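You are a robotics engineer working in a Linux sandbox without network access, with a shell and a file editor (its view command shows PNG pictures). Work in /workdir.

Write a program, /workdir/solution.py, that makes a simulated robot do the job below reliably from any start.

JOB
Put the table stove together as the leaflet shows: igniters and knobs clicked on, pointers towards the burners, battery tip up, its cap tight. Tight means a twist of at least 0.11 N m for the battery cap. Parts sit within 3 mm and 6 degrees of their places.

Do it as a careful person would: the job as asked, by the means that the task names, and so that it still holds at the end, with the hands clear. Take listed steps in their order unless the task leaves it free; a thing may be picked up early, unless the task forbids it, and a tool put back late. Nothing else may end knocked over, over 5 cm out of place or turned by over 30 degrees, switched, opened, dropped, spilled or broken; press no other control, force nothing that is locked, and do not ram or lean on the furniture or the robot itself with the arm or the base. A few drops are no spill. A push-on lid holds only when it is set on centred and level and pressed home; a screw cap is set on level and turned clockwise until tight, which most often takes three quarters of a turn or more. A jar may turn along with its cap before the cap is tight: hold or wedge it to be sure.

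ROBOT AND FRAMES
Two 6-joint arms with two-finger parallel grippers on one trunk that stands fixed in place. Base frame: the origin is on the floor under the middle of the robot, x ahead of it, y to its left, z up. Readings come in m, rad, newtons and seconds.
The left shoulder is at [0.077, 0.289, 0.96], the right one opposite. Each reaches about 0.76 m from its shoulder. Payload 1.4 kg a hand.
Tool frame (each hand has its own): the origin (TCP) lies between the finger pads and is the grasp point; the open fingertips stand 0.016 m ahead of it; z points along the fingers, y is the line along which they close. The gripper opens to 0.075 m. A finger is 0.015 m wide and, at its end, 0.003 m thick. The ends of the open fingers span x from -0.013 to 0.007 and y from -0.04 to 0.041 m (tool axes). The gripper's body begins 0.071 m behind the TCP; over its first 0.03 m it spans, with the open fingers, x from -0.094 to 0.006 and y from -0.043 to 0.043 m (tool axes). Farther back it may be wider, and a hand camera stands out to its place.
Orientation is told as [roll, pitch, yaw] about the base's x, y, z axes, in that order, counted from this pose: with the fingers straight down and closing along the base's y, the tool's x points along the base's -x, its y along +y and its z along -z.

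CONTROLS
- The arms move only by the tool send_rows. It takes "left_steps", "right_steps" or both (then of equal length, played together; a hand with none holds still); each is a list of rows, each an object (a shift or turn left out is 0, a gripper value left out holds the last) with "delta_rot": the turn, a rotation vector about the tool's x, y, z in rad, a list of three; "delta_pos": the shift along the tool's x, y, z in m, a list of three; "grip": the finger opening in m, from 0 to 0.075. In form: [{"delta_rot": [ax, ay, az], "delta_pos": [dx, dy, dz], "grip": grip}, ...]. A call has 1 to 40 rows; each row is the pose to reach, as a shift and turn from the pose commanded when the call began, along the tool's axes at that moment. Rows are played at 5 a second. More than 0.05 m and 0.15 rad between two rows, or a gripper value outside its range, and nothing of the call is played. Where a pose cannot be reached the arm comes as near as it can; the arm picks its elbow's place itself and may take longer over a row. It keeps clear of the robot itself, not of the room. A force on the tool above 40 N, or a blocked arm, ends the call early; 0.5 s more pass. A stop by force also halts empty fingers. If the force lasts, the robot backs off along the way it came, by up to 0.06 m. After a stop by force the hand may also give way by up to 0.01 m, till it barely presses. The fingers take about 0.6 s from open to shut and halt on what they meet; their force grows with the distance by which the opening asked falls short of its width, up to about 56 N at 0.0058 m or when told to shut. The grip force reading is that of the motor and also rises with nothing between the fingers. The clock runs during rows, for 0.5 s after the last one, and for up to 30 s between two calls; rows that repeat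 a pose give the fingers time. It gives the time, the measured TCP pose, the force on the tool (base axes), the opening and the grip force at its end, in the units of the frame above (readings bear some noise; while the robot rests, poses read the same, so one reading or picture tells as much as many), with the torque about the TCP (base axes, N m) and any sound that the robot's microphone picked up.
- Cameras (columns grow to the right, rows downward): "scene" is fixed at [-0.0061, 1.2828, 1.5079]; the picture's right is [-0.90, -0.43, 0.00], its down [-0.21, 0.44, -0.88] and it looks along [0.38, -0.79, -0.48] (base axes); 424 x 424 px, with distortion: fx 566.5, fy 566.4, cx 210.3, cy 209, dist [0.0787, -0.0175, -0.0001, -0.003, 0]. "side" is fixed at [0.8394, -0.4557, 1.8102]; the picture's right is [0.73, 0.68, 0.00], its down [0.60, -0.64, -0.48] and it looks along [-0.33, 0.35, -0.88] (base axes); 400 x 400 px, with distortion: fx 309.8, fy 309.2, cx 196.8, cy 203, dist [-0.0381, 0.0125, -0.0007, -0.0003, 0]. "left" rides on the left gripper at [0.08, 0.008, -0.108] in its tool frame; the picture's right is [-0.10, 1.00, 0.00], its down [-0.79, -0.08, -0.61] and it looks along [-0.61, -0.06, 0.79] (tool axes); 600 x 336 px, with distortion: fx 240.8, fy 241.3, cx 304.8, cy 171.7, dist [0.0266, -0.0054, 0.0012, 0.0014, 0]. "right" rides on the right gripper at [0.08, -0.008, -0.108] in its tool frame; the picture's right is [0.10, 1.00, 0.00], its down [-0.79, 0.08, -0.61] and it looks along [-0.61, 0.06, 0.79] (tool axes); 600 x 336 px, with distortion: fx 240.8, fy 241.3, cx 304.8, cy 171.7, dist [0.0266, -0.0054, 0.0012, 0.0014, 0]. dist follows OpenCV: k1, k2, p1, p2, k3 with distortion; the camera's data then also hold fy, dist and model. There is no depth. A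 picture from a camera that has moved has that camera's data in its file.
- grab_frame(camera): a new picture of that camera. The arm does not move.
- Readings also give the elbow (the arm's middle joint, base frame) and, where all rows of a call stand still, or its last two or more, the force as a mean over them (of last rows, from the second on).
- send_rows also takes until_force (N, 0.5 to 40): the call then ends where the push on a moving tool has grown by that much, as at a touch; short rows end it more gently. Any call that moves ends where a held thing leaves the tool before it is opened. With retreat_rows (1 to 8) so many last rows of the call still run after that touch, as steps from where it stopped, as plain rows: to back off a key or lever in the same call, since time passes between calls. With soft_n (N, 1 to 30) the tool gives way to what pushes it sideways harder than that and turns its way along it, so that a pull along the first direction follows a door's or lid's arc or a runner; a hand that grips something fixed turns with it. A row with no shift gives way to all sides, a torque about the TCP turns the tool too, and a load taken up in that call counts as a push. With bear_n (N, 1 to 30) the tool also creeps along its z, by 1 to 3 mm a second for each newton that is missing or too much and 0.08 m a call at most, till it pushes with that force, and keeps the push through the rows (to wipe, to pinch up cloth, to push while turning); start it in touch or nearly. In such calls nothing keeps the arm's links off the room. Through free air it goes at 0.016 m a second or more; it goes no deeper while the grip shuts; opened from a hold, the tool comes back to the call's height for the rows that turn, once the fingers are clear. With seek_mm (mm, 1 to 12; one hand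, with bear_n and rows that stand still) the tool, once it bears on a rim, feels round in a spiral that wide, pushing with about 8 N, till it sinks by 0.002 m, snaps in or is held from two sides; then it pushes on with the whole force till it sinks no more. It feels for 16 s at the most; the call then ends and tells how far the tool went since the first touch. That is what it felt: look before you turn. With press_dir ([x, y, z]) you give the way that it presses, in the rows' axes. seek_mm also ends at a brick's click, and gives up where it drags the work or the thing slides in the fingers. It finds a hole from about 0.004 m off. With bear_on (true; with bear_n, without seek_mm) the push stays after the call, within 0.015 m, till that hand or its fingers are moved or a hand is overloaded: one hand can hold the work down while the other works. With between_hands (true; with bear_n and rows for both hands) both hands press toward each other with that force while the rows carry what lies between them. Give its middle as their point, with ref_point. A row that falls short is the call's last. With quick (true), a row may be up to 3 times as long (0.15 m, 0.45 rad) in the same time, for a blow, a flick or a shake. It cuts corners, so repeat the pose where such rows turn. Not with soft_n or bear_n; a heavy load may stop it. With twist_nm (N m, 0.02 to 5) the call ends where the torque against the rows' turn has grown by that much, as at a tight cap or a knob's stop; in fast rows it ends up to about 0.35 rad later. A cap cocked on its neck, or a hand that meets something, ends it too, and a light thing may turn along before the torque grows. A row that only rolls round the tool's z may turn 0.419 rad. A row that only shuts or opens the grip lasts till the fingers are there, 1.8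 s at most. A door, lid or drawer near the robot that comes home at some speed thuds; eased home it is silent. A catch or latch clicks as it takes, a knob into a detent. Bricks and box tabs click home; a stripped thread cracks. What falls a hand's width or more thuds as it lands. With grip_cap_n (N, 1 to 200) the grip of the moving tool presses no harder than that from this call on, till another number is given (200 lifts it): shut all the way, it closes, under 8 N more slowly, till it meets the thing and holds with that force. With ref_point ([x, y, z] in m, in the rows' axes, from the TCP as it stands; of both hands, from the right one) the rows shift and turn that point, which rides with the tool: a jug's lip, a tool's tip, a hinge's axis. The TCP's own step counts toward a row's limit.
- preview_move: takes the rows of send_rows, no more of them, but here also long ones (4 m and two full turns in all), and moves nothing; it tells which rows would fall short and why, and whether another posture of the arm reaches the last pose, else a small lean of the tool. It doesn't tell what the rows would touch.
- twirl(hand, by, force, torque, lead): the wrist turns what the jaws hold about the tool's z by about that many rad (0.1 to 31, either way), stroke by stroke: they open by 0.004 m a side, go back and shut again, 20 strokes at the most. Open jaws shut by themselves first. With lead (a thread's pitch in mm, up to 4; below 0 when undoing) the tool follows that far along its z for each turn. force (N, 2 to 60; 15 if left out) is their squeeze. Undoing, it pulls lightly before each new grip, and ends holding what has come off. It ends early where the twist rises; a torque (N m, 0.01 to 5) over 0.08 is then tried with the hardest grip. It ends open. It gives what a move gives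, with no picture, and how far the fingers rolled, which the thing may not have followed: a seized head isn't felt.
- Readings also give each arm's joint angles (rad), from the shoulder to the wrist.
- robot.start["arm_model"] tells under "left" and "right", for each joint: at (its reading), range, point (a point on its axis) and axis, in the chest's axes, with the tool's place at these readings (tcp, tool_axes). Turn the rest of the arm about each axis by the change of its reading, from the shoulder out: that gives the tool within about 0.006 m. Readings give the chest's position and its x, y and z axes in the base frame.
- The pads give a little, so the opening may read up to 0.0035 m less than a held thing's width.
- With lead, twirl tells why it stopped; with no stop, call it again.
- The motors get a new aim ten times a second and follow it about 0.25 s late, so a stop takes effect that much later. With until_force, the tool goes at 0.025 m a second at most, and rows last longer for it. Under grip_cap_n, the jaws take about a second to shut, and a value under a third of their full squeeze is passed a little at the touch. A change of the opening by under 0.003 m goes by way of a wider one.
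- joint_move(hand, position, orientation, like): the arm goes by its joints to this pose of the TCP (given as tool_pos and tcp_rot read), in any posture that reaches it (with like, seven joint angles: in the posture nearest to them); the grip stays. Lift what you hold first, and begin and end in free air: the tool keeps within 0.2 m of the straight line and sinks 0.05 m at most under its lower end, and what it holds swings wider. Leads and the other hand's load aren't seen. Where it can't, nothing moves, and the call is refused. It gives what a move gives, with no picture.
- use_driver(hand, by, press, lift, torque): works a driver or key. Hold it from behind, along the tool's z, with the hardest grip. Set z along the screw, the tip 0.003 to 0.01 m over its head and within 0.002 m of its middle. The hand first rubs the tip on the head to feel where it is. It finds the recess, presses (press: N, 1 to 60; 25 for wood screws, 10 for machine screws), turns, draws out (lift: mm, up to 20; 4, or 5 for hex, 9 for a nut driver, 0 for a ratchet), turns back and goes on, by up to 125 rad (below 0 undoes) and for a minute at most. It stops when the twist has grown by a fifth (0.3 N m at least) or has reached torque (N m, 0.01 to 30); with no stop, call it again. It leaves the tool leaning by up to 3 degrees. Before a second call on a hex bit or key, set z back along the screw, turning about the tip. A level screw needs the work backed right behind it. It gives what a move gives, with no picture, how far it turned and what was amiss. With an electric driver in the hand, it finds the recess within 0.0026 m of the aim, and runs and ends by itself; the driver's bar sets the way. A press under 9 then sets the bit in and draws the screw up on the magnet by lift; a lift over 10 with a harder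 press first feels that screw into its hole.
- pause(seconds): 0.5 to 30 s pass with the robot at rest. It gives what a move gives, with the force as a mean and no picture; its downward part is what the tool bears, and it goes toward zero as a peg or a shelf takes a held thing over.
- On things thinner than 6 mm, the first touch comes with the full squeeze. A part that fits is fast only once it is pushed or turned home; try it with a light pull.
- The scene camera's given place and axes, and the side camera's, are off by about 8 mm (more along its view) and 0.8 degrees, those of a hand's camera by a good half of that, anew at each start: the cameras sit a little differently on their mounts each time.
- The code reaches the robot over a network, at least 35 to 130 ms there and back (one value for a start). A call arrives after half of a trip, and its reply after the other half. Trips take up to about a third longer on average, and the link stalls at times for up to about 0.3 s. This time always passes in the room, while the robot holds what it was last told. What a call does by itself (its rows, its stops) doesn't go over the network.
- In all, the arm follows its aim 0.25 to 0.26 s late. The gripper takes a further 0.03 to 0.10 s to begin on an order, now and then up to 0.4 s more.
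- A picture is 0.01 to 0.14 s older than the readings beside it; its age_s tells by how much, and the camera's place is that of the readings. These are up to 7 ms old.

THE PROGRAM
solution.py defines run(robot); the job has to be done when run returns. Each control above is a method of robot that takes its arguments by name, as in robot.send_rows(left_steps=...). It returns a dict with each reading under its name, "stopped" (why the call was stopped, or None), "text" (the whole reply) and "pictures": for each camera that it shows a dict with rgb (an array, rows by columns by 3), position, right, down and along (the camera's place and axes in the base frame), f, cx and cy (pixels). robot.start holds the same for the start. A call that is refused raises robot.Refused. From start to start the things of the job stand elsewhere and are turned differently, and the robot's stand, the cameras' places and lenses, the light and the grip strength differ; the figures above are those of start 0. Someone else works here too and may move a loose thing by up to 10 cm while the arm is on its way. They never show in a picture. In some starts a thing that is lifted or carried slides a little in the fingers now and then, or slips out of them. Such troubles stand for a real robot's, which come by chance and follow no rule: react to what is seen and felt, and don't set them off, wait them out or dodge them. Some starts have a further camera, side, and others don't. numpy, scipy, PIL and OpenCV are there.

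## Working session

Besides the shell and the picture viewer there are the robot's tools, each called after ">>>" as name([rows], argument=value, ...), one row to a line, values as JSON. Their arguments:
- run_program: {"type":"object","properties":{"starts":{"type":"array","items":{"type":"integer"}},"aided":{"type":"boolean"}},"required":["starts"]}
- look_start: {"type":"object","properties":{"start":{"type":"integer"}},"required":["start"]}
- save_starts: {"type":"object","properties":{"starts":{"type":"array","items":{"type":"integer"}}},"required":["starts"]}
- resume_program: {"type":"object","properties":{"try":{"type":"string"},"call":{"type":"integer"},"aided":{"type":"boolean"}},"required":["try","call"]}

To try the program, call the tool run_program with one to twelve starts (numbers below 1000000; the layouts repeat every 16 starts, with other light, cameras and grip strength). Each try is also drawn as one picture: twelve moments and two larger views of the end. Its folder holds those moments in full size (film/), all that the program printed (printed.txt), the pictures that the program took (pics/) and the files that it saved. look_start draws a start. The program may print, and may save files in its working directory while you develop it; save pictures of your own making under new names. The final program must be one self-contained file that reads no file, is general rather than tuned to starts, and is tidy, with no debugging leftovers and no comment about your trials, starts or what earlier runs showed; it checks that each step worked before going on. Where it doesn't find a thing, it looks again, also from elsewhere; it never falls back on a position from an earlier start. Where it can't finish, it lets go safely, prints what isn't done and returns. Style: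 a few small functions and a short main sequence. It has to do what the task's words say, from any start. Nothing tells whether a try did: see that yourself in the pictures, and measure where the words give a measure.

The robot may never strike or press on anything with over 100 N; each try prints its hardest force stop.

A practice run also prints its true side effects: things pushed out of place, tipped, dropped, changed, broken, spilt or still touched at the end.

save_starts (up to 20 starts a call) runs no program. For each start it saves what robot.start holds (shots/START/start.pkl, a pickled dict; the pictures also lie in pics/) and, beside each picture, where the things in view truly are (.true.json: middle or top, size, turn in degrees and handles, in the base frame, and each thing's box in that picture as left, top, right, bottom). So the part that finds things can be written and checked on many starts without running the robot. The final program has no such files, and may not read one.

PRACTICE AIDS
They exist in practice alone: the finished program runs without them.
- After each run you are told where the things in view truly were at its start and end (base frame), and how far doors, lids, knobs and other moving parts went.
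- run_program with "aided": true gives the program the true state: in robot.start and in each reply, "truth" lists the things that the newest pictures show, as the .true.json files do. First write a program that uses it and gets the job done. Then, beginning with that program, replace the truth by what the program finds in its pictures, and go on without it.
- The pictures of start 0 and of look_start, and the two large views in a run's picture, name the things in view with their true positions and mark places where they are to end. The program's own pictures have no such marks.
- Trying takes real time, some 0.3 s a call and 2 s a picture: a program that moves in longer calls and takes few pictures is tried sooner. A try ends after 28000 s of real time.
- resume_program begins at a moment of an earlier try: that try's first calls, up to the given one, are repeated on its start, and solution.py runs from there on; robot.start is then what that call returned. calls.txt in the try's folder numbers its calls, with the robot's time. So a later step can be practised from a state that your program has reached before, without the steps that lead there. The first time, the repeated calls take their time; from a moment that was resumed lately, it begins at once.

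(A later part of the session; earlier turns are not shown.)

```bash
cd /workdir; cat src/40_hand.py src/50_arm.py src/60_scene.py
```

```text
# ---------------------------------------------------------------- the hand

OPEN = 0.075
# Cuts through a finger, in mm: z, x of its front and of its back, its thickness in front, its set-back behind.
FINGER = np.array([(15.3, 6.1, -4.9, 2.9, 0), (8, 5.7, -11.8, 4.45, 0), (0, 5.3, -19, 6.2, 0.1),
                   (-8, 4.9, -27, 7.85, 0.8), (-18, 4.3, -36.5, 12.3, 1.5), (-30, 3.7, -48, 18.05, 1.5),
                   (-42, 3, -59.5, 23.8, 1.5), (-49, 2.6, -66, 26.55, 1.5)]) * MM


def finger_corners(gap):
    """By finger and cut, the corners front outside, back inside, front inside and back outside."""
    z, front, back, thick, set_back = FINGER.T
    corners = np.stack([np.c_[front, thick, z], np.c_[back, set_back, z],
                        np.c_[front, 0 * z, z], np.c_[back, set_back + 3 * MM, z]], 1) + gap / 2 * LEFT
    return np.stack([corners, corners * [1, -1, 1]])


def hand_points(gap):
    """Points all over the hand in the tool frame, at one gap or several, and the room that each of them wants."""
    corners = np.vstack([finger_corners(one) for one in np.ravel(gap)])
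    corners = np.concatenate([corners, (corners[:, 1:] + corners[:, :-1]) / 2], 1)
    fingers = np.concatenate([corners, (corners[:, :, :2] + corners[:, :, 1::-1]) / 2], 2).reshape(-1, 3)
    body = lattice((-94, 6, 6), (-48, 48, 5), (-105, -68, 2))
    camera = lattice((66, 92, 3), (-20, 20, 3), (-132, -98, 2))
    wrist = lattice((-75, -10, 2), (-35, 35, 2), (-200, -140, 2))
    points = np.vstack([fingers, body, camera, wrist])
    return points, np.clip(0.07 * (0.012 - points[:, 2]), 0, 0.005)


class FingerOutline:
    """The outline of the open fingers as their camera sees it."""
    dark = True

    def __init__(self, gap):
        rows = []
        for finger, side in zip(finger_corners(gap), (1, -1)):
            for line, outward in ((finger[:, 0], side * LEFT), (finger[:5, 1], -side * LEFT)):
                rows += [(a + (b - a) * t, (b - a) / 6, outward) for a, b in zip(line, line[1:]) for t in np.arange(0.5, 6) / 6]
        self.rows = np.swapaxes(rows, 0, 1)

    def edges(self, eye):
        return self.rows

    def hides(self, points, eye):
        return np.zeros(len(points), bool)


def mask_hand(view, tool, gap):
    corners, half = finger_corners(gap), max(gap / 2 + 0.027, 0.056) / MM
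    pieces = [finger[i:i + 2].reshape(-1, 3) for finger in corners for i in range(len(FINGER) - 1)]
    hand = np.zeros_like(view.free)
    for piece in [*pieces, lattice((-3, 4, 2), (-half, half, 2), (-85, -48.5, 2))]:
        cv2.fillConvexPoly(hand, cv2.convexHull(np.round(view.pixel(carry(tool, piece))).astype(np.int32)), 1)
    view.free[cv2.dilate(hand, cv2.getStructuringElement(cv2.MORPH_ELLIPSE, (7, 7))) > 0] = 0


def true_mount(picture, mount, gap):
    """The camera's pose in the tool frame as the fingers' outline tells it."""
    fingers = placed(FingerOutline(gap))
    found = fit(View(picture, mount), [fingers], mount[:3, 3], spread(5, 0.4), tries=12)
    return inverse(nudged(np.eye(4), found.step, mount[:3, 3])) @ mount


# ---------------------------------------------------------------- the arms

class Trouble(Exception):
    """A step did not work out."""


class Chain:
    """An arm's kinematics: a turret, three parallel joints and a two-joint wrist."""
    USED = [0, 1, 3, 4, 5, 6]

    def __init__(self, start, side):
        model, chest = start["arm_model"][side], pose(start["chest position"], np.array(start["chest axes"]).T)
        self.limits, self.zero = np.array(model["range"])[self.USED], np.array(model["at"])[self.USED]
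        self.points = carry(chest, model["point"])[self.USED]
        self.axes = unit(np.array(model["axis"])[self.USED] @ chest[:3, :3].T)
        self.tip = chest @ pose(model["tcp"], Rotation.from_matrix(np.array(model["tool_axes"]).T).as_matrix())
        straight = np.array([0, 0, 0, 0, np.pi / 2, 0])
        self.tip, self.points, self.axes = self.frames(straight)
        self.zero, self.foot = straight, self.points[0]
        point, axis = self.points[5], self.axes[5]
        self.wrist = point + axis * ((self.points[4] - point) @ axis)
        self.links = np.diff(self.flat(np.vstack([self.points[1:4], self.wrist])))
        self.limits[2, 0] = 0.2 - np.angle(self.links[1] / self.links[0])

    @staticmethod
    def flat(v):
        return v[..., 2] + 1j * v[..., 0]

    def frames(self, q):
        """The tool's pose, and a point and the direction of each joint's axis."""
        T, points, axes = np.eye(4), [], []
        for point, axis, angle in zip(self.points, self.axes, q - self.zero):
            points.append(carry(T, point))
            axes.append(T[:3, :3] @ axis)
            T = T @ pose(point, axis * angle) @ pose(-point)
        return T @ self.tip, np.array(points), np.array(axes)

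    def tool(self, q):
        """The tool's pose for one set of joint angles, or for a stack of them."""
        T = np.eye(4)
        for point, axis, angles in zip(self.points, self.axes, (q - self.zero).T):
            T = T @ pose(point) @ turns(axis, angles) @ pose(-point)
        return T @ self.tip

    def joints(self, tools):
        """The joint angles for a stack of tool poses, elbow up."""
        flat, (upper, fore, last), moved = self.flat, self.links, tools @ inverse(self.tip)
        wrist = (moved[:, :3] @ np.r_[self.wrist, 1]) - self.foot
        heading = np.arctan2(wrist[:, 1], wrist[:, 0])
        turned = (turns(UP, -heading) @ moved)[:, :3, :3]
        roll_axis = turned @ self.axes[5]
        swing = np.arcsin(np.clip(roll_axis @ np.cross(self.axes[4], self.axes[5]), -1, 1))
        pitch = np.angle(flat(roll_axis) / flat(self.axes[5]) * -1j) + np.pi / 2
        span = wrist[:, 2] + 1j * norm(wrist[:, :2]) - flat(self.points[1] - self.foot) - last * np.exp(1j * pitch)
        bend = np.arccos(np.clip((abs(span) ** 2 - abs(upper) ** 2 - abs(fore) ** 2) / (2 * abs(upper * fore)), -1, 1))
        elbow = bend - np.angle(fore / upper)
        shoulder = np.angle(span / (upper + fore * np.exp(1j * elbow)))
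        rest = (turns(self.axes[4], -swing) @ turns(LEFT, -pitch))[:, :3, :3] @ turned
        return np.c_[heading * self.axes[0, 2], shoulder, elbow, pitch - shoulder - elbow,
                     swing + np.pi / 2, rotvec(rest) @ self.axes[5]]

    def sag(self, q):
        """How far the joints give under the arm's weight without their readings showing it."""
        tool, points, axes = self.frames(q)
        masses = np.array([(points[1] + points[2]) / 2, (points[2] + points[3]) / 2, *points[4:], carry(tool, [-0.03, 0, -0.1])])
        weights = np.triu(np.ones((6, 5)), -1) * [9.8, 8.8, 3.9, 3.4, 6.9]
        torques = np.einsum("jm,jmi,ji->j", weights, np.cross(UP, masses - points[:, None]), axes)
        return torques * [0, 1.45, -0.5, 10.8, 12.2, 0] * 0.001

    def room(self, q):
        """How far the joint nearest to a limit is from it."""
        return np.minimum(q - self.limits[:, 0], self.limits[:, 1] - q).min(-1)


class Arm:
    """One arm. Its joints stick, and trail their aim by `droop` plus or minus FRICTION.

    `error` separates its readings from its true pose: joint offsets, a step at the foot, a step at the hand,
    and joint offsets that pass as the arm moves. Pictures of the stove keep it up to date.
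    """
    PASSING = np.diag([1.2, 1.2, 1.2, 2, 2, 2]) ** 2 * 1e-6
    UNKNOWN = block_diag(np.eye(6) * 0.03 ** 2, spread([20, 20, 1.5], [0.5, 0.5, 3]), spread(1.4, 0.4), PASSING)
    FASTEST, STIFFNESS = np.repeat([[0.12, 0.2], [80, 20]], 3, axis=1)
    BACKLASH, SLACK, FRICTION, BACK_OFF = 0.001 * np.array([
        [3.6, 1.5, 0.7, 0.6, 2.5, 1.5], [3, 17, 12, 10, 6, 7], [10, 25, 17, 16, 16, 16], [8, -20, -20, 40, 20, 20]])

    def __init__(self, robot, side):
        self.robot, self.side, self.chain = robot, side, Chain(robot.start, side)
        self.error, self.cov, self.sure = np.zeros(24), self.UNKNOWN.copy(), False
        self.droop, self.grey, self.aim, self.sounds, self.failed = np.zeros(6), None, None, "", []
        self.take_in(robot.start)
        self.looked_from = self.q
        self.picture = robot.start["pictures"][side]
        self.mount = true_mount(self.picture, inverse(self.reading) @ camera_pose(self.picture), self.gap)
        self.ease()

    def take_in(self, reply):
        """Takes in the readings; with no aim known, the arm is taken to aim at the pose that it has."""
        turn = Rotation.from_euler("xyz", reply[self.side + "_tcp_rot"]).as_matrix()
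        self.reading = pose(reply[self.side + "_tool_pos"], turn) @ FINGERS_DOWN
        self.aim = self.reading if self.aim is None else self.aim
        read, aimed = self.chain.joints(np.array([self.reading, self.aim]))
        self.q = read + self.chain.sag(read) - self.BACKLASH * np.tanh((aimed - read) / self.SLACK)
        self.gap, self.sounds = reply[self.side + "_finger_gap"], self.sounds + str(reply.get("heard", ""))

    def corrections(self):
        joints, foot, hand, passing = self.error.reshape(4, 6)
        return joints + passing, nudged(np.eye(4), foot, self.chain.foot), pose(*hand.reshape(2, 3))

    def tool_at(self, q):
        joints, foot, wrist = self.corrections()
        return foot @ self.chain.tool(q + joints) @ wrist

    def joints_for(self, tools):
        joints, foot, wrist = self.corrections()
        q = self.chain.joints((inverse(foot) @ tools @ inverse(wrist)).reshape(-1, 4, 4)) - joints
        return q.reshape(*tools.shape[:-2], 6)

    @property
    def tool(self):
        return self.tool_at(self.q)

    def jacobian(self, pivot):
        joints, foot, _ = self.corrections()
        _, points, axes = self.chain.frames(self.q + joints)
        axes = axes @ foot[:3, :3].T
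        return np.c_[np.cross(axes, pivot - carry(foot, points)), axes].T

    def sensitivity(self, pivot):
        """The hand's step about the pivot for a change of each entry of `error`."""
        tool, by_joints = self.tool, self.jacobian(pivot)
        return np.hstack([by_joints, lever(pivot - self.chain.foot), lever(pivot - tool[:3, 3]) @ both_axes(tool), by_joints])

    def doubt(self, pivot):
        H = self.sensitivity(pivot)
        return H @ self.cov @ H.T

    def correct(self, found, pivot):
        """Takes in that something fixed appeared moved by found.step."""
        seen_from, prior = inverse(nudged(np.eye(4), found.step, pivot)) @ self.tool, self.doubt(pivot)
        gain = self.cov @ self.sensitivity(pivot).T @ np.linalg.inv(prior)
        for _ in range(3):
            self.error += gain @ step_between(self.tool, seen_from, pivot)
        self.cov -= gain @ (prior - found.cov) @ gain.T
        self.cov = (self.cov + self.cov.T) / 2

    def send(self, aims, grip=None, **options):
        """Plays the aims, with further rows where two of them lie too far apart; tells why it was stopped, if it was."""
        poses = [self.aim]
        for aim in aims:
            last = poses[-1]
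            step = step_between(last, aim, last[:3, 3])
            count = int(max(norm(step[:3]) / 0.048, norm(step[3:]) / 0.146)) + 1
            poses += [nudged(last, step * (k + 1) / count, last[:3, 3]) for k in range(count)]
        for first in range(1, len(poses), 40):
            shifts = inverse(self.aim) @ poses[first:first + 40]
            rows = [{"delta_pos": T[:3, 3].tolist(), "delta_rot": rotvec(T).tolist(),
                     **({} if grip is None else {"grip": float(np.clip(grip, 0, OPEN))})} for T in shifts]
            reply = self.robot.send_rows(**{self.side + "_steps": rows}, **options)
            stopped = reply["stopped"] or next((reply[key] for key in reply if "out of reach" in key), None)
            self.aim = None if stopped or "bear_n" in options else self.aim @ shifts[-1]
            aim_lost = self.aim is None
            self.take_in(reply)
            if aim_lost:
                self.ease()
            if stopped:
                return stopped

    def ease(self):
        """Sets the aim anew, at rest where the arm is: rows count from it, and a stop or a push leaves it unknown."""
        aim = self.reading
        turn = Rotation.from_matrix((aim @ FINGERS_DOWN)[:3, :3]).as_euler("xyz")
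        with contextlib.suppress(self.robot.Refused):
            reply = self.robot.joint_move(hand=self.side, position=aim[:3, 3].tolist(), orientation=turn.tolist(),
                                          like=np.insert(self.q, 2, 0).tolist())
            self.aim = aim
            self.take_in(reply)

    def aim_for(self, q, motion=np.zeros(6)):
        """The aim that brings the joints to q at the end of this motion."""
        q = q - self.chain.sag(q) + self.droop + self.FRICTION * np.clip(motion / 0.002, -1, 1)
        return self.chain.tool(np.clip(q, self.chain.limits[:, 0], self.chain.limits[:, 1]))

    def aims_along(self, path, stride):
        if self.chain.room(path[-1]) < -0.06:
            raise Trouble("it is out of reach")
        aims = []
        for last, q in itertools.pairwise(path):
            step = step_between(self.chain.tool(last), self.chain.tool(q), self.chain.tool(last)[:3, 3])
            count = int(max(norm(step[:3]) / stride, norm(step[3:]) / 0.135, *(abs(q - last) / self.FASTEST))) + 1
            aims += [self.aim_for(last + (q - last) * (k + 1) / count, q - last) for k in range(count)]
        return aims

    def follow(self, path, grip=None, stride=0.04, **options):
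        """Moves through the joint angles of the path."""
        aims = self.aims_along([self.q, *path], stride)
        return self.send(aims + aims[-1:] * 3, grip, **options)

    def approach(self, goal, grip=None):
        """Comes down to the tool pose slowly and always from the same side, so that the joints trail alike each time."""
        q = self.joints_for(goal)
        aims = self.aims_along([self.q, q + self.BACK_OFF], 0.008) + self.aims_along([q + self.BACK_OFF, q], 0.002)
        stopped = self.send(aims + aims[-1:] * 2, grip)
        if stopped:
            raise Trouble("the arm was stopped: " + stopped)

    def settle(self, goal, within, grip=None):
        """Approaches the tool pose until the arm gets that near to it, learning from each miss."""
        for _ in range(4):
            self.approach(goal, grip)
            self.learn(self.joints_for(goal))
            if norm((self.tool - goal)[:3, 3] * [1, 1, 0.5]) < within * 1.2:
                return

    def rise(self, by, stride=0.008):
        """Goes up by that much; where a load holds the arm down, it learns by how much."""
        goal = raised(self, self.q, self.tool[2, 3] + by)
        for _ in range(2):
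            self.follow([goal], stride=stride)
            if self.tool_at(goal)[2, 3] - self.tool[2, 3] < 0.008:
                return
            self.learn(goal)

    def learn(self, goal):
        self.droop = np.clip(self.droop + 0.7 * np.clip(goal - self.q, -0.04, 0.04), -0.07, 0.07)

    def push(self, q, force):
        """Aims beyond the joint angles q, so that the soft joints press there with the force, as far as they may give."""
        jacobian = self.jacobian(self.tool[:3, 3])
        give = force @ jacobian[:3] / self.STIFFNESS
        give /= max(1, *norm((jacobian @ give).reshape(2, 3)) / [0.125, 0.32])
        return self.send([self.aim_for(q + give)] * 4)

    def relax(self):
        self.send([self.reading] * 3)

    def grip(self, opening):
        self.send([self.aim], opening)

    def downwards(self):
        return (-UP @ self.aim[:3, :3]).tolist()

    def look(self):
        kept = 0.85 * np.exp(-2 * norm(self.q - self.looked_from))
        fade = np.r_[np.ones(18), np.full(6, kept)]
        self.error, self.cov, self.looked_from = self.error * fade, self.cov * np.outer(fade, fade), self.q
        self.cov[18:, 18:] += (1 - kept ** 2) * self.PASSING
        self.picture = self.robot.grab_frame(camera=self.side)["pictures"][self.side]
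        return self.view()

    def view(self, gap=None):
        """The last picture, from where the camera is now taken to be."""
        view = View(self.picture, self.tool @ self.mount, self.grey)
        mask_hand(view, self.tool, self.gap if gap is None else gap)
        return view


# ---------------------------------------------------------------- moving about the table

# The robot's own body, where the arms' readings have it.
BODY = placed(Shape([(0, 68, 860, 1020, 54, y) for y in (-300, 300)], [((-200, -435, 796), (165, 435, 864))]))


def tool_facing(heading, pitch):
    """Tool poses at the origin whose fingers lean by the pitch from straight down towards the heading."""
    heading, pitch = (a.ravel() for a in np.meshgrid(heading, pitch))
    return turns(UP, heading) @ turns(LEFT, -pitch) @ FINGERS_DOWN


def lifted(tools, by):
    return pose(UP * by) @ tools


def clearance(tools, gap, things, load=None):
    """For each tool pose, how far the hand and its load keep from the things, up to 50 mm."""
    points, room = hand_points(gap)
    if load is not None:
        carried = carry(load.in_hand, load.shape.points[::3])
        points, room = np.vstack([points, carried]), np.r_[room, np.zeros(len(carried))]
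    gaps = np.full((len(tools), len(points)), 0.055)
    for thing in things:
        shape, local = thing.shape, inverse(thing.pose) @ tools
        close = np.flatnonzero(norm(local[:, :3, 3] - local[:, :3, 3].clip(*shape.box)) < 0.25)
        spots = carry(local[close], points)
        rows, columns = np.nonzero(((spots > shape.box[0] - 0.05) & (spots < shape.box[1] + 0.05)).all(-1))
        gaps[close[rows], columns] = np.minimum(gaps[close[rows], columns], shape.distance(spots[rows, columns]))
    return (gaps - room).min(-1).clip(None, 0.05)


def clearance_at(arm, joints, gap, things, load=None):
    """The same for a stack of joint angles, with the robot's body among the things."""
    return np.minimum(clearance(arm.tool_at(joints), gap, things, load), clearance(arm.chain.tool(joints), gap, [BODY], load))


def raised(arm, q, height):
    """Joint angles that hold the tool at the height or above, as nearly over its place at q as the arm can."""
    tool = arm.tool_at(q)
    inward = unit((arm.chain.foot - tool[:3, 3]) * [1, 1, 0])
    options = [nudged(lifted(tool, max(height - tool[2, 3], 0)), np.r_[inward * pull, np.cross(UP, inward) * -lean], tool[:3, 3])
               for lean in (0, 0.15, 0.3, 0.5) for pull in (0, 0.01, -0.01, 0.02, -0.02, 0.04, -0.04, 0.06, 0.09)]
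    joints = arm.joints_for(np.array(options))
    return next((q for q in joints if arm.chain.room(q) > 0.02), q)


def route(arm, goal, things, load=None):
    """The lowest path to the goal's joint angles that keeps clear of everything."""
    def slack(path):
        joints = np.vstack([np.linspace(a, b, int(norm(b - a) / 0.04) + 2) for a, b in zip([arm.q, *path], path)])
        places, gaps = arm.tool_at(joints)[:, :3, 3], clearance_at(arm, joints, arm.gap, things, load)
        wanted = [gaps[i] - 0.001 + 0.25 * norm(places - places[i]) for i in (0, -1)]
        return (gaps - np.minimum(np.minimum(*wanted), 0.04 if load else 0.025)).min()

    ends, tried = arm.tool_at(np.array([arm.q, goal]))[:, :3, 3], []
    level = max(ends[:, 2].max(), PLATE_Z + 0.04 if norm(ends[0] - ends[1]) > 0.12 else 0)
    for lift in (None, 0, 0.02, 0.04, 0.07, 0.1, 0.14, 0.18)[int(ends[:, 2].min() < level - 0.04):]:
        path = [goal] if lift is None else [raised(arm, arm.q, level + lift), raised(arm, goal, level + lift), goal]
        tried.append((slack(path), path))
        if tried[-1][0] >= 0:
            break
    return max(tried, key=lambda entry: entry[0])[1]


def stations(arm, target, distance, things, headings, pitches):
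    """Joint angles from which the camera has the target in the free part of its picture, and which of them are usable.

    The headings are counted from the arm's own; they and the pitches are in degrees.
    """
    away = target - arm.chain.foot
    tools = tool_facing(np.arctan2(away[1], away[0]) + headings * DEG, pitches * DEG)
    tools[:, :3, 3] = target - tools[:, :3, :3] @ (arm.mount[:3, 3] + distance * np.array([-0.36, 0, 0.93]))
    joints = arm.joints_for(tools)
    usable = arm.chain.room(joints) > 0.08
    usable[usable] = clearance_at(arm, joints[usable], OPEN, things) > 0.02
    return joints, usable


def vantage(arm, target, distance, things, heading, pitch):
    """Joint angles for a look at the target from about that distance, heading and pitch; or None."""
    headings, pitches, best = np.arange(-90, 91, 15), np.arange(-25, 46, 5), (np.inf, None)
    for farther in (0, 0.04, 0.09):
        joints, usable = stations(arm, target, distance + farther, things, headings, pitches)
        cost = (abs(pitches - pitch)[:, None] + 0.25 * abs(headings - heading)).ravel() + 400 * farther
        eyes = (arm.tool_at(joints) @ arm.mount)[:, :3, 3]
        for thing in things:
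            cost += 60 * thing.shape.hides(carry(inverse(thing.pose), eyes), carry(inverse(thing.pose), target))
        cost[~usable] = np.inf
        best = min(best, (cost.min(), joints[np.argmin(cost)]), key=lambda option: option[0])
    return best[1]


def covering_views(arms, places, stove, things, rng):
    """For each arm, joint angles for looks that between them show each of the places a few times from near."""
    options, shares = [], []
    for arm in arms:
        blank = arm.view(OPEN)
        for target in rng.permutation(places)[:70]:
            joints, usable = stations(arm, target, rng.uniform(0.25, 0.3), things, rng.uniform(-90, 90, 3), rng.uniform(-25, 40, 4))
            for q in joints[usable]:
                camera = arm.tool_at(q) @ arm.mount
                shown = blank.shows(carry(blank.camera @ inverse(camera), places)) & in_sight(camera[:3, 3], places, [stove])
                options.append((arm, q))
                shares.append(shown * ramp(norm(places - camera[:3, 3]), 0.45, 0.27))
    shares, wanted, chosen = np.array(shares), np.ones(len(places)), []
    while len(chosen) < 24 and (shares @ wanted).max() > 0.004 * len(places):
        best = np.argmax(shares @ wanted)
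        chosen.append(options[best])
        wanted, shares[best] = wanted * (1 - 0.7 * shares[best]), 0
    return sorted(chosen, key=lambda option: (option[0].side, option[1][0]))
```

```bash
cd /workdir; cat src/70_plan.py; cat dev/run_dev.py dev/logw.py
```

```text
# ---------------------------------------------------------------- planning grasps

HEADINGS = turns(UP, np.arange(24) * np.pi / 12)


def opening_for(kind):
    return min(kind.width + 0.02, OPEN)


def crowding(gaps):
    return np.where(gaps > -0.0035, 4 * np.exp((0.002 - gaps) / 0.0025), np.inf)


@functools.cache
def grasps_of(kind):
    """Tool poses in the part's frame, by heading and by style, and what each of them costs."""
    styles, costs, pitches = [], [], np.r_[-30:20:5, 20:60:2.5]
    if kind.slender:
        pitches = np.r_[-120:-60:10, -65:-30:5, pitches, 60, 65, 70:121:10]
    for (rank, offset), pitch in itertools.product(enumerate(kind.offsets), pitches * DEG):
        tool = tool_facing([0], [pitch])[0]
        pinch = carry(tool, np.array([0.6 + 3 * np.clip(pitch / 0.5, -1, 1), 0, 15.3]) * MM)
        corners = carry(tool, finger_corners(0)[0, 0]) - pinch * AHEAD
        deeper = np.sign(pitch) * max(0.004 - (np.sign(pitch) * corners[:, 0]).max(), 0)
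        tool[:3, 3] = offset + [deeper - pinch[0], 0, kind.tip - corners[:, 2].min()]
        if offset[2] == 0 or 0.3 < pitch < 0.8:
            styles.append(tool)
            costs.append(min((pitch - 0.1) / (0.35 if kind is KNOB else 0.6), 2.5, key=abs) ** 2 + 0.3 * (rank == 2) + offset[2] / 0.002)
    costs = np.tile(costs + crowding(clearance(np.array(styles), opening_for(kind), [placed(kind.shape)])), (len(HEADINGS), 1))
    if kind.folds == 4:
        costs[np.arange(len(HEADINGS)) % 6 > 0] = np.inf
    return HEADINGS[:, None] @ np.array(styles), costs


def awkwardness(arm, kind, tools, things):
    """A cost for each tool pose round a part of this kind: infinite if out of reach or blocked, high near one that failed."""
    room = np.minimum(*(arm.chain.room(arm.joints_for(lifted(tools, up))) for up in (0, 0.025)))
    reached, costs = room > 0.02, np.full(room.shape, np.inf)
    if reached.any():
        tools = tools[reached]
        gaps = clearance_at(arm, arm.joints_for(lifted(tools, 0.002)), (opening_for(kind), kind.width), things)
        again = sum(np.exp(-norm((tools - T)[:, :3, 3]) / 0.04 - norm(rotvec(inverse(T) @ tools)) / 0.4) for T in arm.failed)
        costs[reached] = 4 * np.exp(-room[reached] / 0.12) + crowding(gaps) + 5 * again
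    return costs


def strain(arms, kind, T, things):
    return np.array([awkwardness(arm, kind, T @ grasps_of(kind)[0], things) for arm in arms])


def by_yaw(table):
    """The strain for each yaw at which the part may be set down."""
    return np.array([np.roll(table, -k, axis=1) for k in range(len(HEADINGS))])


def next_leg(arms, part, seat, things, spots):
    """The arm, the grasp and the pose to carry the part to: its seat, or one of the spots for a change of grasp."""
    kind, (grasps, style), change = part.kind, grasps_of(part.kind), 4
    start = strain(arms, kind, part.pose, things) + style
    targets, ends = seat @ HEADINGS, by_yaw(strain(arms, kind, lifted(seat, kind.drop), things))
    if kind.folds:
        targets, ends = targets[::len(HEADINGS) // kind.folds], ends[::len(HEADINGS) // kind.folds]
    if (start + ends).min() > 2.5 * change and (spots := spots()):
        rests, onward = np.vstack([by_yaw(strain(arms, kind, spot, things)) for spot in spots]), ends
        for _ in range(2):
            via = rests + (rests + style + onward.min(0) + change).min((1, 2, 3), keepdims=True)
            onward = np.vstack([ends, via])
        targets, ends = np.vstack([targets, *(spot @ HEADINGS for spot in spots)]), onward
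    target, arm, heading, way = np.unravel_index(np.argmin(start + ends), ends.shape)
    cost = (start + ends).min()
    if cost == np.inf:
        raise Trouble("no grasp brings it to its place")
    return SimpleNamespace(arm=arms[arm], grasp=grasps[heading, way], target=targets[target], cost=cost,
                           last=norm(targets[target][:3, 3] - seat[:3, 3]) < 1e-6)


def rest_for(arm, part, things, spots):
    """The best of the spots, turned as it suits, for the arm to set down the part that it holds; or None."""
    targets = (np.reshape(spots, (-1, 1, 4, 4)) @ HEADINGS).reshape(-1, 4, 4)
    costs = awkwardness(arm, part.kind, targets @ inverse(part.in_hand), things) + 10 * norm((targets - part.pose)[:, :3, 3])
    return targets[np.argmin(costs)] if np.isfinite(costs).any() else None


def stroke_for(arms, cap, things):
    """The arm, the first grasp and the angle of a long and easy clockwise stroke on the cap."""
    grasps, style = grasps_of(cap.kind)
    table = strain(arms, cap.kind, cap.pose, things) + style
    costs = np.maximum.accumulate([np.roll(table, k, axis=1) for k in range(10)])[1:]
    costs += 24 / np.arange(1, 10)[:, None, None, None]
    if costs.min() == np.inf:
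        raise Trouble("no grasp can turn it")
    steps, arm, heading, way = np.unravel_index(np.argmin(costs), costs.shape)
    return arms[arm], grasps[heading, way], (steps + 1) * 2 * np.pi / len(HEADINGS)


def free_spots(part, stove, mat, others):
    """Poses on the stove's plate and on the mat in which the part can be set down for a while, the roomiest first."""
    def inside(thing, x, y):
        return carry(thing.pose, lattice((r / MM - x, x - r / MM, 15), (r / MM - y, y - r / MM, 36), (0, 0, 1)))

    r, spots = max(part.shape.radius, part.lying * part.shape.top / 2), []
    floor = inside(mat, 175, 515)
    places = np.vstack([inside(stove, 108, 188), floor[STOVE.distance(carry(inverse(stove.pose), floor)) > r + 0.02]])
    centres = np.vstack([carry(stove.pose, np.pad(STOVE.discs[:, 4:], ((0, 0), (0, 1)))), *(other.middle for other in others)])
    gaps = (norm((places[:, None] - centres)[..., :2]) - np.r_[STOVE.discs[:, 1], [other.shape.radius for other in others]]).min(1) - r
    for i in np.argsort(0.05 * norm(places[:, :2] - [0.4, 0]) - gaps.clip(None, 0.03)):
        if gaps[i] > 0.008 and len(spots) < 30 and all(norm(places[i] - spot) > 0.06 for spot in spots):
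            spots.append(places[i])
    flat = pose(UP * part.shape.radius, LEFT * np.pi / 2) @ pose(-UP * part.shape.top / 2)
    return [pose(spot) for spot in spots] + [pose(spot) @ turn @ flat for spot in spots[:5 * part.lying] for turn in HEADINGS[::3]]


import pickle,os,time,json,traceback
def snapshot(w):
    return dict(arms=[{k:v for k,v in vars(a).items() if k!='robot' and k!='chain'} for a in w.arms],stove=w.stove.pose,mat=w.mat.pose,
        **{g:[{**{k:v for k,v in vars(p).items() if k not in('kind','shape')},'name':p.kind.name,'detail':p.shape is not p.kind.shape} for p in getattr(w,g)] for g in('loose','fitted')})
def restore(robot,s):
    K={k.name:k for k in LEAFLET}; w=Work.__new__(Work); w.arms=[]; w.rng=np.random.default_rng(s["calls"]); w.ruled_out=[(IGNITER,p) for p in carry(s["mat"],LABEL)]
    for d in s['arms']:
        a=Arm.__new__(Arm); a.chain=Chain(s['start'],d['side']); vars(a).update(d); a.robot=robot; w.arms.append(a)
    w.stove=SimpleNamespace(shape=STOVE,pose=s['stove']); T=s['mat']; w.mat=placed(MAT,T); w.furniture=[w.mat,placed(TABLE,T),placed(BOARD,T@BOARD_POSE)]
    for g in('loose','fitted'):
        setattr(w,g,[])
        for d in s[g]: p=Part(K[d['name']],None,None); vars(p).update(d); p.shape=KNOB_IN_DETAIL if d.get('detail') else p.shape; getattr(w,g).append(p)
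    return w
def instrument(robot):
    out=open('trace.txt','w',buffering=1); f=lambda v,k=1e3:' '.join('%.1f'%x for x in np.ravel(v)*k)
    def say(*a): print(robot.calls(),*a,file=out)
    robot.say=say
    def wrap(cls,name,after,before=None):
        if not hasattr(cls,name): return
        g=getattr(cls,name)
        def h(*a,**kw):
            b=before(*a,**kw) if before else None
            try: r=g(*a,**kw)
            except Trouble as e: say('TROUBLE',name,e); raise
            after(r,b,*a,**kw); return r
        setattr(cls,name,h)
    def sent(r,b,arm,aims,grip=None,**o):
        R=[x for x in robot.log[b:] if x[0]=='send_rows'][-1][2]; went=[v for k,v in R.items() if 'first touch' in k]
        if o or r or R.get('heard'): say('  send',{k:v for k,v in o.items() if k!='press_dir'} or '','t%.0f'%R['time'],'F',f(R[arm.side+'_ft_force'],1),'Mz %.2f'%R[arm.side+'_moment'][2],(r or '')[:100],R.get('heard',''),went and 'went '+f(went))
    wrap(Arm,'send',sent,lambda *a,**k:len(robot.log))
    wrap(Arm,'push',lambda r,b,arm,q,F:say('  push',f(F,1),'F',f(robot.log[-1][2].get(arm.side+'_ft_force',0),1),'moved',f((arm.tool-b)[:3,3]),arm.sounds),lambda arm,q,F:arm.tool_at(q))
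    wrap(Arm,'ease',lambda r,b,arm:norm(arm.reading[:3,3]-b)>0.002 and say('  ease',f(arm.reading[:3,3]-b)),lambda arm:arm.reading[:3,3])
    wrap(Arm,'approach',lambda r,b,arm,goal,*a,**k:say('  appr',f(step_between(goal,arm.tool,goal[:3,3])[:3]),'|',f(step_between(goal,arm.tool,goal[:3,3])[3:],1/DEG)))
    wrap(Arm,'correct',lambda r,b,arm,found,p:say('  stove %.2f len %d sur %.1f'%(found.support,found.length,found.surprise),'step',f(found.step[:3])))
    def viewed(r,b,w,arm,load=None): robot.note('look',arm.side,r.camera,arm.tool,arm.gap,arm.grey,[(getattr(getattr(t,'kind',None),'name','stove'),t.pose) for t in w.hiding()],load and load.kind.name)
    wrap(Work,'look',viewed)
    def matched(n):
        def m(r,b,w,arm,part,*a,**k):
            x=''
            if n=='load':
                S=min((w.stove.pose@s for s in part.kind.seats),key=lambda S:norm(S[:3,3]-part.pose[:3,3])); x='at '+f(part.pose[:3,3]-S[:3,3])+' tilt %.1f gap %.1f'%(tilt_of(part.pose)/DEG,arm.gap*1e3)+(' SLID' if part.taken is not b else '')+('' if arm.sure else ' UNSURE')+(' yaw %.1f'%(wrapped(yaw_of(part.pose)-yaw_of(S),2*np.pi/part.kind.folds)/DEG) if part.kind.folds else '')
            say('  '+n,'%.2f sur %.1f'%(r.support,r.surprise),'step',f(r.step[:3]),x)
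            robot.note('look',arm.side,arm.tool@arm.mount,arm.tool,arm.gap,arm.grey,[(part.kind.name,part.pose)],n)
        return m
    wrap(Work,'recheck',matched('recheck')); wrap(Work,'measure_load',matched('load'),lambda w,arm,p:p.taken)
    wrap(Work,'inspect',lambda r,b,w,arm,p:say(' inspect',r,'%.2f'%p.score,'moved',f(p.middle-b),'at',f(p.pose[:3,3]),'tilt %.0f'%(tilt_of(p.pose)/DEG)),lambda w,arm,p:p.middle)
    wrap(Work,'search',lambda r,b,w,k,v:say(' search',len(v),r,r and '%.2f '%w.loose[-1].score+f(w.loose[-1].middle)))
    wrap(Work,'pick',lambda r,b,w,arm,p,g:say(' picked',arm.side,'z %.1f pitch %.0f gap %.1f'%(p.pose[2,3]*1e3,np.degrees(np.arccos(-g[2,2])),arm.gap*1e3)))
    for n in('place','find','fit_part','go','tighten'): wrap(Work,n,lambda *a,**k:0)
    wrap(Part,'take_in',lambda r,b,p,found,slack:setattr(robot,'last',(p,found)))
    wrap(Work,'sits',lambda r,b,w,arm,p,T:say(' sits',r,'%.2f'%robot.last[1].support,f(robot.last[0].pose[:3,3]-T[:3,3]),'tilt %.1f'%(tilt_of(robot.last[0].pose)/DEG),'yaw %.1f'%(wrapped(yaw_of(robot.last[0].pose)-yaw_of(T))/DEG)))
    wrap(Work,'thread_left',lambda r,b,w,arm,p:say('  thread',f(r),arm.side))
    wrap(Work,'plan',lambda r,b,w,p,T:say('  plan',r.arm.side,'%.1f'%r.cost,r.last))
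    wrap(Work,'take_stock',lambda r,b,w:say('stock',len(w.loose),' '.join('%s:%.2f'%(p.kind.name[0]+p.kind.name.split()[-1][:4],p.score) for p in w.loose),'mat',f(w.mat.pose[:2,3])))
def run(robot):
    cfg=json.load(open('/workdir/dev/cfg.json')); cfg.update(cfg.get(os.getcwd().split('start')[-1],{})); robot=Logged(robot); instrument(robot); exec(open('/workdir/dev/'+cfg['patch']).read() if cfg.get('patch') else '',globals())
    try:
        if cfg.get('resume'):
            s=pickle.load(open('/workdir/runs/%s/cp%02d.pkl'%tuple(cfg['resume']),'rb')); robot.base=s['calls']; robot.log.append(('base',s['calls'],{},0)); w=restore(robot,s); start=s['start']; first=cfg['resume'][1]
        else: w=Work(robot); w.take_stock(); start=robot.start; first=0
        for k,(kind,seat) in enumerate([(kind,seat) for kind in LEAFLET for seat in kind.seats]+[(BATTERY_CAP,None)]):
            if k<first or k not in cfg.get('only',range(99)): continue
            pickle.dump({**snapshot(w),'start':start,'calls':robot.calls()},open('cp%02d.pkl'%k,'wb'))
            if k>=cfg.get('stop',99): break
            robot.say('==',k,kind.name,'cpu %.0f'%time.process_time())
            try: w.fit_part(kind,seat) if k<18 else w.fitted[-1].kind is BATTERY_CAP and w.tighten()
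            except Trouble as e: robot.say('FAILED',k,e)
            except Exception: robot.say(traceback.format_exc()[-700:])
        globals().get('experiment',lambda w,r:0)(w,robot); w.withdraw(); robot.say('END cpu %.0f'%time.process_time())
    finally: robot.save()
class Logged:
    """development only: records every call"""
    def __init__(s,robot):
        s._r=robot; s.base=0; s.n=0; s.start=robot.start; s.Refused=robot.Refused; s.log=[('start',{},s._pack(robot.start),time.time())]
    def _pack(s,r):
        r=dict(r); r['pictures']={c:{**p,'rgb':cv2.imencode('.jpg',p['rgb'],[cv2.IMWRITE_JPEG_QUALITY,97,cv2.IMWRITE_JPEG_SAMPLING_FACTOR,cv2.IMWRITE_JPEG_SAMPLING_FACTOR_444])[1]} for c,p in r.get('pictures',{}).items()}
        return r
    def __getattr__(s,n):
        f=getattr(s._r,n)
        def g(**kw):
            r=f(**kw); s.n+=1; s.log.append((n,kw,s._pack(r),time.time())); return r
        return g
    def calls(s): return s.base+s.n
    def note(s,*a): s.log.append(('note',a,{},time.time()))
    def save(s): pickle.dump(s.log,open('log.pkl','wb'))
```

```bash
cd /workdir; cat src/80_work.py
```

```text
# ---------------------------------------------------------------- the work

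PARKED = np.array([-0.78, 0.05, 1.65, 1.4, 1.57, 0])
STEADY, PINCH = spread(0.4, 0.15), np.array([0, 0, 0.01])
TRIES, TWIST = 7, 0.25


def pointer_of(view, knob):
    """By how much the knob's white line is turned from the x axis of its pose."""
    def seen(frames, along, across):
        points = carry(knob.pose @ frames, lattice(along, across, (22, 22, 1)))
        return cv2.remap(view.rgb.mean(-1, dtype=np.float32), view.pixel(points).astype(np.float32), None, cv2.INTER_CUBIC)

    frames = np.vstack([lifted(turns(UP, np.arange(120) * 3 * DEG), up * MM) for up in np.linspace(-1.6, 1.6, 9)])
    line = seen(frames, (4.8, 13.8, 9), (-0.5, 0.5, 2))
    around = np.hstack([seen(frames, (4.8, 12.3, 6), (-2.8, 2.8, 2)), seen(frames, (1.5, 2.8, 3), (-0.5, 0.5, 2))])
    best, along, across = frames[np.argmax(line.mean(1) - 0.3 * line.std(1) - around.mean(1))], (5.5, 13, 8), (-3, 3, 25)
    patch = seen(best[None], along, across).reshape(25, 8)
    weights = (patch - 0.6 * np.percentile(patch, 20) - 0.4 * patch.max(0)).clip(1e-6)
    middles = np.linspace(*across) @ weights / weights.sum(0)
    return wrapped(yaw_of(best) + np.polyfit(np.r_[0, np.linspace(*along)], np.r_[0, middles], 1, w=np.r_[0.2, np.ones(8)])[0])


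def squared_up(part):
    """Levels a part that stands flat; turns a round part that leans about its own axis till its y axis is level."""
    if tilt_of(part.pose) < 4 * DEG:
        part.pose = pose(part.middle, UP * yaw_of(part.pose)) @ pose(-UP * part.shape.top / 2)
    elif not part.kind.folds:
        part.pose = part.pose @ pose(turn=UP * np.arctan2(part.pose[2, 1], part.pose[2, 0]))


class Work:
    """What the robot knows of the table, and the steps that it takes on it."""

    def __init__(self, robot):
        self.arms = [Arm(robot, side) for side in ("left", "right")]
        self.stove, self.mat, self.loose, self.fitted, self.ruled_out = None, None, [], [], []
        self.furniture = [placed(Shape(bars=[((170, -900, 700), (900, 900, 815))]))]
        self.rng = np.random.default_rng(0)

    def parts(self, but=None):
        return [part for part in self.fitted + self.loose if part is not but]

    def things(self, but=None):
        return [self.stove] * bool(self.stove) + self.parts(but) + self.furniture

    def hiding(self, but=None):
        return [*self.things(but), BODY]

    def possible(self, kind, place):
        """Whether the place is on the free part of the table, and not one at which this kind was looked for in vain."""
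        x, y, _ = carry(inverse(self.mat.pose), place)
        return -0.3 < x < 0.225 and abs(y) < 0.66 and not any(k is kind and norm(place - at) < 0.02 for k, at in self.ruled_out)

    def park(self, arm):
        if norm(arm.q - PARKED) > 0.3:
            arm.follow(route(arm, PARKED, self.things()))

    def go(self, arm, q, grip=None, load=None):
        for other in self.arms:
            if other is not arm:
                self.park(other)
        stopped = arm.follow(route(arm, q, self.things(load), load), grip, stride=0.025 if load else 0.04)
        if stopped or norm((arm.tool - arm.tool_at(q))[:3, 3]) > 0.05:
            raise Trouble("the arm was stopped on its way")

    def look(self, arm, load=None):
        """A view from the arm's camera; what it shows of the stove corrects the arm's pose first."""
        view, pivot = arm.look(), arm.tool[:3, 3]
        if load:
            load.pose = arm.tool @ load.in_hand
        match = functools.partial(fit, view, [self.stove, *self.fitted], pivot, others=self.loose)
        found = match(arm.doubt(pivot))
        if found.length > 700 and (found.support < 0.6 or found.surprise > 4):
            wide = match(arm.doubt(pivot) + spread(8, 2), tries=12)
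            if wide.support > max(found.support + 0.08, 0.55):
                arm.cov += 0.3 * arm.UNKNOWN
                found = match(arm.doubt(pivot), tries=0, start=wide.step)
        arm.sure = found.support > 0.45 and found.length > 250 and found.surprise < 6
        if arm.sure:
            arm.correct(found, pivot)
        if load:
            load.pose = arm.tool @ load.in_hand
        return arm.view()

    def views_from(self, stations):
        """A view from each arm and its joint angles, as far as the arms get there."""
        views = []
        for arm, q in stations:
            with contextlib.suppress(Trouble):
                arm.droop = np.zeros(6)
                if norm(q - arm.q) > 0.1:
                    self.go(arm, q, OPEN)
                views.append(self.look(arm))
        return views

    def views_of(self, arm, place, distance, wishes, but=None):
        options = (vantage(arm, place, distance, self.things(but), *wish) for wish in wishes)
        return self.views_from((arm, q) for q in options if q is not None)

    def find_stove(self, arm):
        for x, y, heading in ((0.52, 0, 0), (0.44, -0.08, 0), (0.6, 0, 0), (0.52, 0.12, 30), (0.52, -0.12, -30), (0.4, 0.05, 0)):
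            self.go(arm, vantage(arm, np.array([x, y, PLATE_Z]), 0.31, self.things(), heading, -15), OPEN)
            seen = stove_sighting(arm.look())
            if seen is not None:
                self.stove = self.stove or placed(STOVE, pose([*seen[:2, 3], PLATE_Z], UP * yaw_of(seen)))
                pivot = self.stove.pose[:3, 3]
                start = step_between(self.stove.pose, seen, pivot)
                arm.correct(fit(arm.view(), [self.stove], pivot, arm.doubt(pivot), tries=0, start=start), pivot)
                arm.grey = mat_colour(arm.view(), self.stove)
                return
        raise Trouble("the stove was not found")

    def survey(self):
        """Views of the whole table, from other places each time."""
        places = carry(self.mat.pose, lattice((-240, 240, 19), (-630, 630, 48), (12, 12, 1)))
        places[STOVE.distance(carry(inverse(self.stove.pose), places)) < 0, 2] = PLATE_Z + 0.025
        return self.views_from(covering_views(self.arms, places, self.stove, self.things(), self.rng))

    def take_stock(self):
        for arm in self.arms:
            self.find_stove(arm)
            place = self.stove.pose[:3, 3] + [-0.02, 0.05 * np.sign(arm.chain.foot[1]), 0.012]
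            self.views_of(arm, place, 0.22, ((70, -15), (-70, -5), (0, 30)))
        self.mat = placed(MAT, pose([*self.stove.pose[:2, 3], MAT_Z]))
        self.furniture.append(placed(BOARD, self.mat.pose @ pose(-0.03 * AHEAD) @ BOARD_POSE))
        views = self.survey()
        self.mat = mat_under(self.stove, views)
        self.furniture = [self.mat, placed(TABLE, self.mat.pose), placed(BOARD, self.mat.pose @ BOARD_POSE)]
        self.ruled_out = [(IGNITER, place) for place in carry(self.mat.pose, LABEL)]
        self.loose = find_parts([kind for kind in LEAFLET for _ in kind.seats], views, self.hiding(), self.possible)
        for part in self.loose:
            squared_up(part)

    def spots_for(self, part):
        return free_spots(part, self.stove, self.mat, self.parts(part))

    def plan(self, part, seat):
        return next_leg(self.arms, part, seat, self.things(part), lambda: self.spots_for(part))

    def nearest_arm(self, place):
        return min(self.arms, key=lambda arm: norm(arm.chain.foot - place))

    def inspect(self, arm, part):
        """Looks at the part closely from two sides and takes in how it lies now; tells whether it was there."""
        kind, others, slack = part.kind, self.hiding(part), spread(1, 0.3)
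        views = self.views_of(arm, part.middle, 0.16 + 0.8 * part.shape.radius, ((-55, 10), (55, 10)), part)
        known = best_pose([Part(kind, part.pose, part.cov + spread(4, 3))], views, others, slack)
        places = [likely_places(view, [kind], part.pose[2, 3] - 0.003, self.possible) for view in views]
        fresh = candidates(kind, views, places, others, slack, [])
        best = max([known, *fresh], key=lambda found: found.score - 0.3 * norm(found.middle - part.middle))
        if best.score < (0.2 if kind is IGNITER else 0.3):
            return False
        shift, part.pose, part.cov, part.score = norm(best.middle - part.middle), best.pose, best.cov, best.score
        if kind is KNOB:
            part.pose = part.pose @ pose(turn=UP * np.angle(sum(np.exp(1j * pointer_of(view, part)) for view in views)))
            part.shape, part.cov = KNOB_IN_DETAIL, part.cov + spread(0.3, [0.5, 0.5, 4])
            best_pose([part], views, others, slack)
        part.cov = part.cov + spread(0.7, 0.5)
        squared_up(part)
        return shift < 0.025 or self.inspect(arm, part)

    def search(self, kind, views):
        """Adds the most convincing part of this kind that the views show besides the known ones."""
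        found = [part for level in (MAT_Z - 0.003, PLATE_Z) for part in find_parts([kind], views, self.hiding(), self.possible, level)]
        for part in sorted(found, key=lambda part: -part.score)[:1]:
            squared_up(part)
            self.loose.append(part)
        return bool(found)

    def find(self, kind, seat):
        """A loose part of this kind, seen from close by. Where it is gone, looks round that place, then all over the table."""
        for attempt in range(7):
            parts = sorted((part for part in self.loose if part.kind is kind), key=lambda part: norm(part.middle - seat[:3, 3]))
            if not parts:
                if not self.search(kind, self.survey()):
                    self.ruled_out = []
                continue
            part, arm = parts[0], self.nearest_arm(parts[0].middle)
            with contextlib.suppress(Trouble):
                arm = self.plan(part, seat).arm
            if self.inspect(arm, part):
                return part
            self.loose.remove(part)
            self.ruled_out.append((kind, part.middle))
            if attempt < 2:
                self.search(kind, self.views_of(self.nearest_arm(part.middle), part.middle, 0.29, ((-60, -5), (0, -20), (60, -5))))
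        raise Trouble("it was not found")

    def recheck(self, arm, part):
        """Looks at the part from where the hand is; it has to be about where it was."""
        found = part.match(arm.look(), self.hiding(part), STEADY, 3)
        if found.support < 0.25:
            raise Trouble("it has been moved")
        part.take_in(found, STEADY)
        return found

    def pick(self, arm, part, grasp):
        kind = part.kind
        above = 0.02 + (0.015 if part.lying else part.shape.top - kind.tip)
        self.go(arm, arm.joints_for(lifted(part.pose @ grasp, above)), min(opening_for(kind) + 0.015, OPEN))
        arm.settle(lifted(part.pose @ grasp, above - 0.01), 0.004)
        self.recheck(arm, part)
        for height in (0.003, 0, 0):
            arm.settle(lifted(part.pose @ grasp, height), 0.001 + height, opening_for(kind))
            self.recheck(arm, part)
            if norm((arm.tool - part.pose @ grasp)[:3, 3]) < 0.002:
                break
        slip = step_between(inverse(grasp), inverse(arm.tool) @ part.pose, PINCH)
        if norm(slip[:3]) > 0.008:
            raise Trouble("the hand did not get to it")
        arm.grip(0)
        part.in_hand = part.taken = nudged(inverse(grasp), slip * [1, 0, 1, 0, 1, 0], PINCH)
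        arm.rise(0.03, 0.005)
        if not self.holds(arm, part):
            raise Trouble("the grasp missed it")

    def holds(self, arm, part):
        return -0.0035 < arm.gap - part.kind.width < 0.002

    def measure_load(self, arm, part):
        """Looks how the part sits between the fingers: as it was taken, unless it has clearly slid."""
        view, slack = self.look(arm, part), spread(0.2, 0.1)
        if not self.holds(arm, part):
            raise Trouble("it slipped out of the fingers")
        swing = lever(part.middle - carry(arm.tool, PINCH)) @ both_axes(arm.tool)
        steady, slid = (Part(part.kind, arm.tool @ part.taken, swing @ doubt @ swing.T, part.shape)
                        for doubt in (spread([1.2, 0.4, 1], [1.5, 2, 2.5]), spread([3.2, 0.5, 3.2], [3.5, 6, 4])))
        for guess, tries in ((steady, 2), (slid, 6)):
            guess.found = guess.match(view, [], slack, tries)
            guess.take_in(guess.found, slack)
        best = slid if slid.found.support > steady.found.support + 0.08 else steady
        if best.found.support > 0.25:
            part.pose, part.in_hand = best.pose, inverse(arm.tool) @ best.pose
        if best is slid:
            part.taken = part.in_hand
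        return best.found

    def line_up(self, arm, part, target, height):
        """Brings the held part to that height over the target."""
        for more in (0.012, 0, 0, 0, 0):
            self.measure_load(arm, part)
            off = step_between(lifted(target, height), part.pose, target[:3, 3] + UP * height)
            if norm(off[:2]) < 0.0015 and abs(off[2]) < 0.003 and norm(off[3:5]) < 2 * DEG and abs(off[5]) < 1.5 * DEG:
                break
            arm.settle(lifted(target, height + more) @ inverse(part.in_hand), 0.001 + more / 4)

    def push_home(self, arm, part, seat):
        """Feels the part into its seat; tells whether it went all the way, and clicked if it is one that does."""
        kind, arm.sounds = part.kind, ""
        arm.approach(lifted(seat, max(kind.sink - 0.003, -0.001)) @ inverse(part.in_hand))
        for feeling in ({"bear_n": 3}, {"bear_n": 8, "seek_mm": 5}):
            arm.send([arm.aim] * (5 + int(kind.sink / 0.003)), press_dir=arm.downwards(), **feeling)
            self.measure_load(arm, part)
            if "snap" in arm.sounds or part.pose[2, 3] - seat[2, 3] < max(0.0035, 0.4 * kind.sink):
                return not kind.clicks or self.click(arm)
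        return False

    def click(self, arm):
        """Presses down, harder each time, till the part is heard to snap on."""
        q = arm.q
        for force in (8, 13, 19, 25):
            if "snap" in arm.sounds or arm.push(q, -force * UP):
                break
        if arm.aim is not arm.reading:
            arm.relax()
        return "snap" in arm.sounds

    def place(self, arm, part, target, seated):
        height = part.kind.sink * seated + 0.005
        self.go(arm, arm.joints_for(lifted(target, height + 0.022) @ inverse(part.in_hand)), load=part)
        for _ in range(3):
            self.line_up(arm, part, target, height)
            if not seated:
                arm.approach(lifted(target, -0.001) @ inverse(part.in_hand))
            if not seated or self.push_home(arm, part, target):
                return
            arm.rise(target[2, 3] + height + 0.01 - part.pose[2, 3])
        raise Trouble("it did not go home")

    def let_go(self, arm, part):
        """Opens the hand, with no push or pull left in the arm, and lifts it clear."""
        part.pose, part.cov = arm.tool @ part.in_hand, spread(2, 3)
        arm.send([arm.reading], opening_for(part.kind))
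        arm.rise(0.04)

    def sits(self, arm, part, seat):
        """Whether the view from just above shows the part in its seat."""
        view = self.look(arm)
        seen = Part(part.kind, seat, spread([2, 2, 1], [2, 2, 3]))
        found = seen.match(view, self.hiding(part), STEADY, 3)
        seen.take_in(found, STEADY)
        return found.support > 0.3 and norm(seen.middle - carry(seat, UP * part.shape.top / 2)) < 0.003 and tilt_of(seen.pose) < 5 * DEG

    def set_aside(self, arm, part, origin):
        rest = rest_for(arm, part, self.things(part), self.spots_for(part))
        with contextlib.suppress(Trouble):
            self.place(arm, part, origin if rest is None else rest, False)

    def carry_over(self, part, leg):
        """Takes the part one leg of its way; if it can't be placed there, it is set aside."""
        arm, origin = leg.arm, part.pose
        arm.droop = np.zeros(6)
        arm.failed.append(origin @ leg.grasp)
        try:
            self.pick(arm, part, leg.grasp)
            arm.failed[-1] = leg.target @ leg.grasp
            self.place(arm, part, leg.target, leg.last)
            arm.failed.pop()
        except Trouble:
            if self.holds(arm, part):
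                self.set_aside(arm, part, origin)
            raise
        finally:
            arm.droop = np.zeros(6)
            if self.holds(arm, part):
                self.let_go(arm, part)

    def fit_part(self, kind, seat):
        seat, troubles = self.stove.pose @ seat, []
        for arm in self.arms:
            arm.failed = []
        for _ in range(TRIES):
            try:
                part = self.find(kind, seat)
                leg = self.plan(part, seat)
                self.carry_over(part, leg)
                if not leg.last:
                    continue
                if "pop" in leg.arm.sounds if kind.clicks else not self.sits(leg.arm, part, leg.target):
                    raise Trouble("it does not sit right")
                part.pose = leg.target
                self.loose.remove(part)
                self.fitted.append(part)
                return
            except Trouble as trouble:
                troubles.append(trouble)
                if len(troubles) == TRIES - 2:
                    raise
        raise Trouble("it could not be brought to its place")

    def thread_left(self, arm, cap):
        """Measures how high the cap still stands over the plate."""
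        found = fit(self.look(arm), [cap], cap.middle, spread([0.3, 0.3, 2], 1), tries=6)
        if found.support > 0.4:
            cap.pose = lifted(cap.pose, found.step[2])
        return cap.pose[2, 3] - PLATE_Z

    def tighten(self):
        """Turns the battery cap clockwise, stroke by stroke, till it is down and has stopped the hand twice running."""
        cap, stops = self.fitted[-1], 0
        arm, grasp, angle = stroke_for(self.arms, cap, self.things(cap))
        self.go(arm, arm.joints_for(lifted(cap.pose @ grasp, 0.04)), opening_for(cap.kind))
        for _ in range(int(2.5 * THREAD / PITCH * 2 * np.pi / angle)):
            nearly = self.thread_left(arm, cap) < 0.0017
            tools = cap.pose @ turns(UP, -np.linspace(0, angle, int(angle / (0.06 if nearly else 0.125)) + 2)) @ grasp
            arm.settle(tools[0], 0.001, cap.kind.width + 0.012)
            arm.grip(0)
            stopped = arm.follow(arm.joints_for(tools[1:]), bear_n=4, press_dir=arm.downwards(), twist_nm=TWIST)
            arm.grip(cap.kind.width + 0.012)
            stops = stops + 1 if stopped and nearly else 0
            if stops == 2:
                break
            back = arm.joints_for(tools[::-1])
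            arm.follow(back[np.argmin(norm(back - arm.q)):][::-2][::-1])
        arm.rise(0.04)
        if stops < 2:
            raise Trouble("it did not get tight")

    def withdraw(self):
        for arm in self.arms:
            self.park(arm)
```

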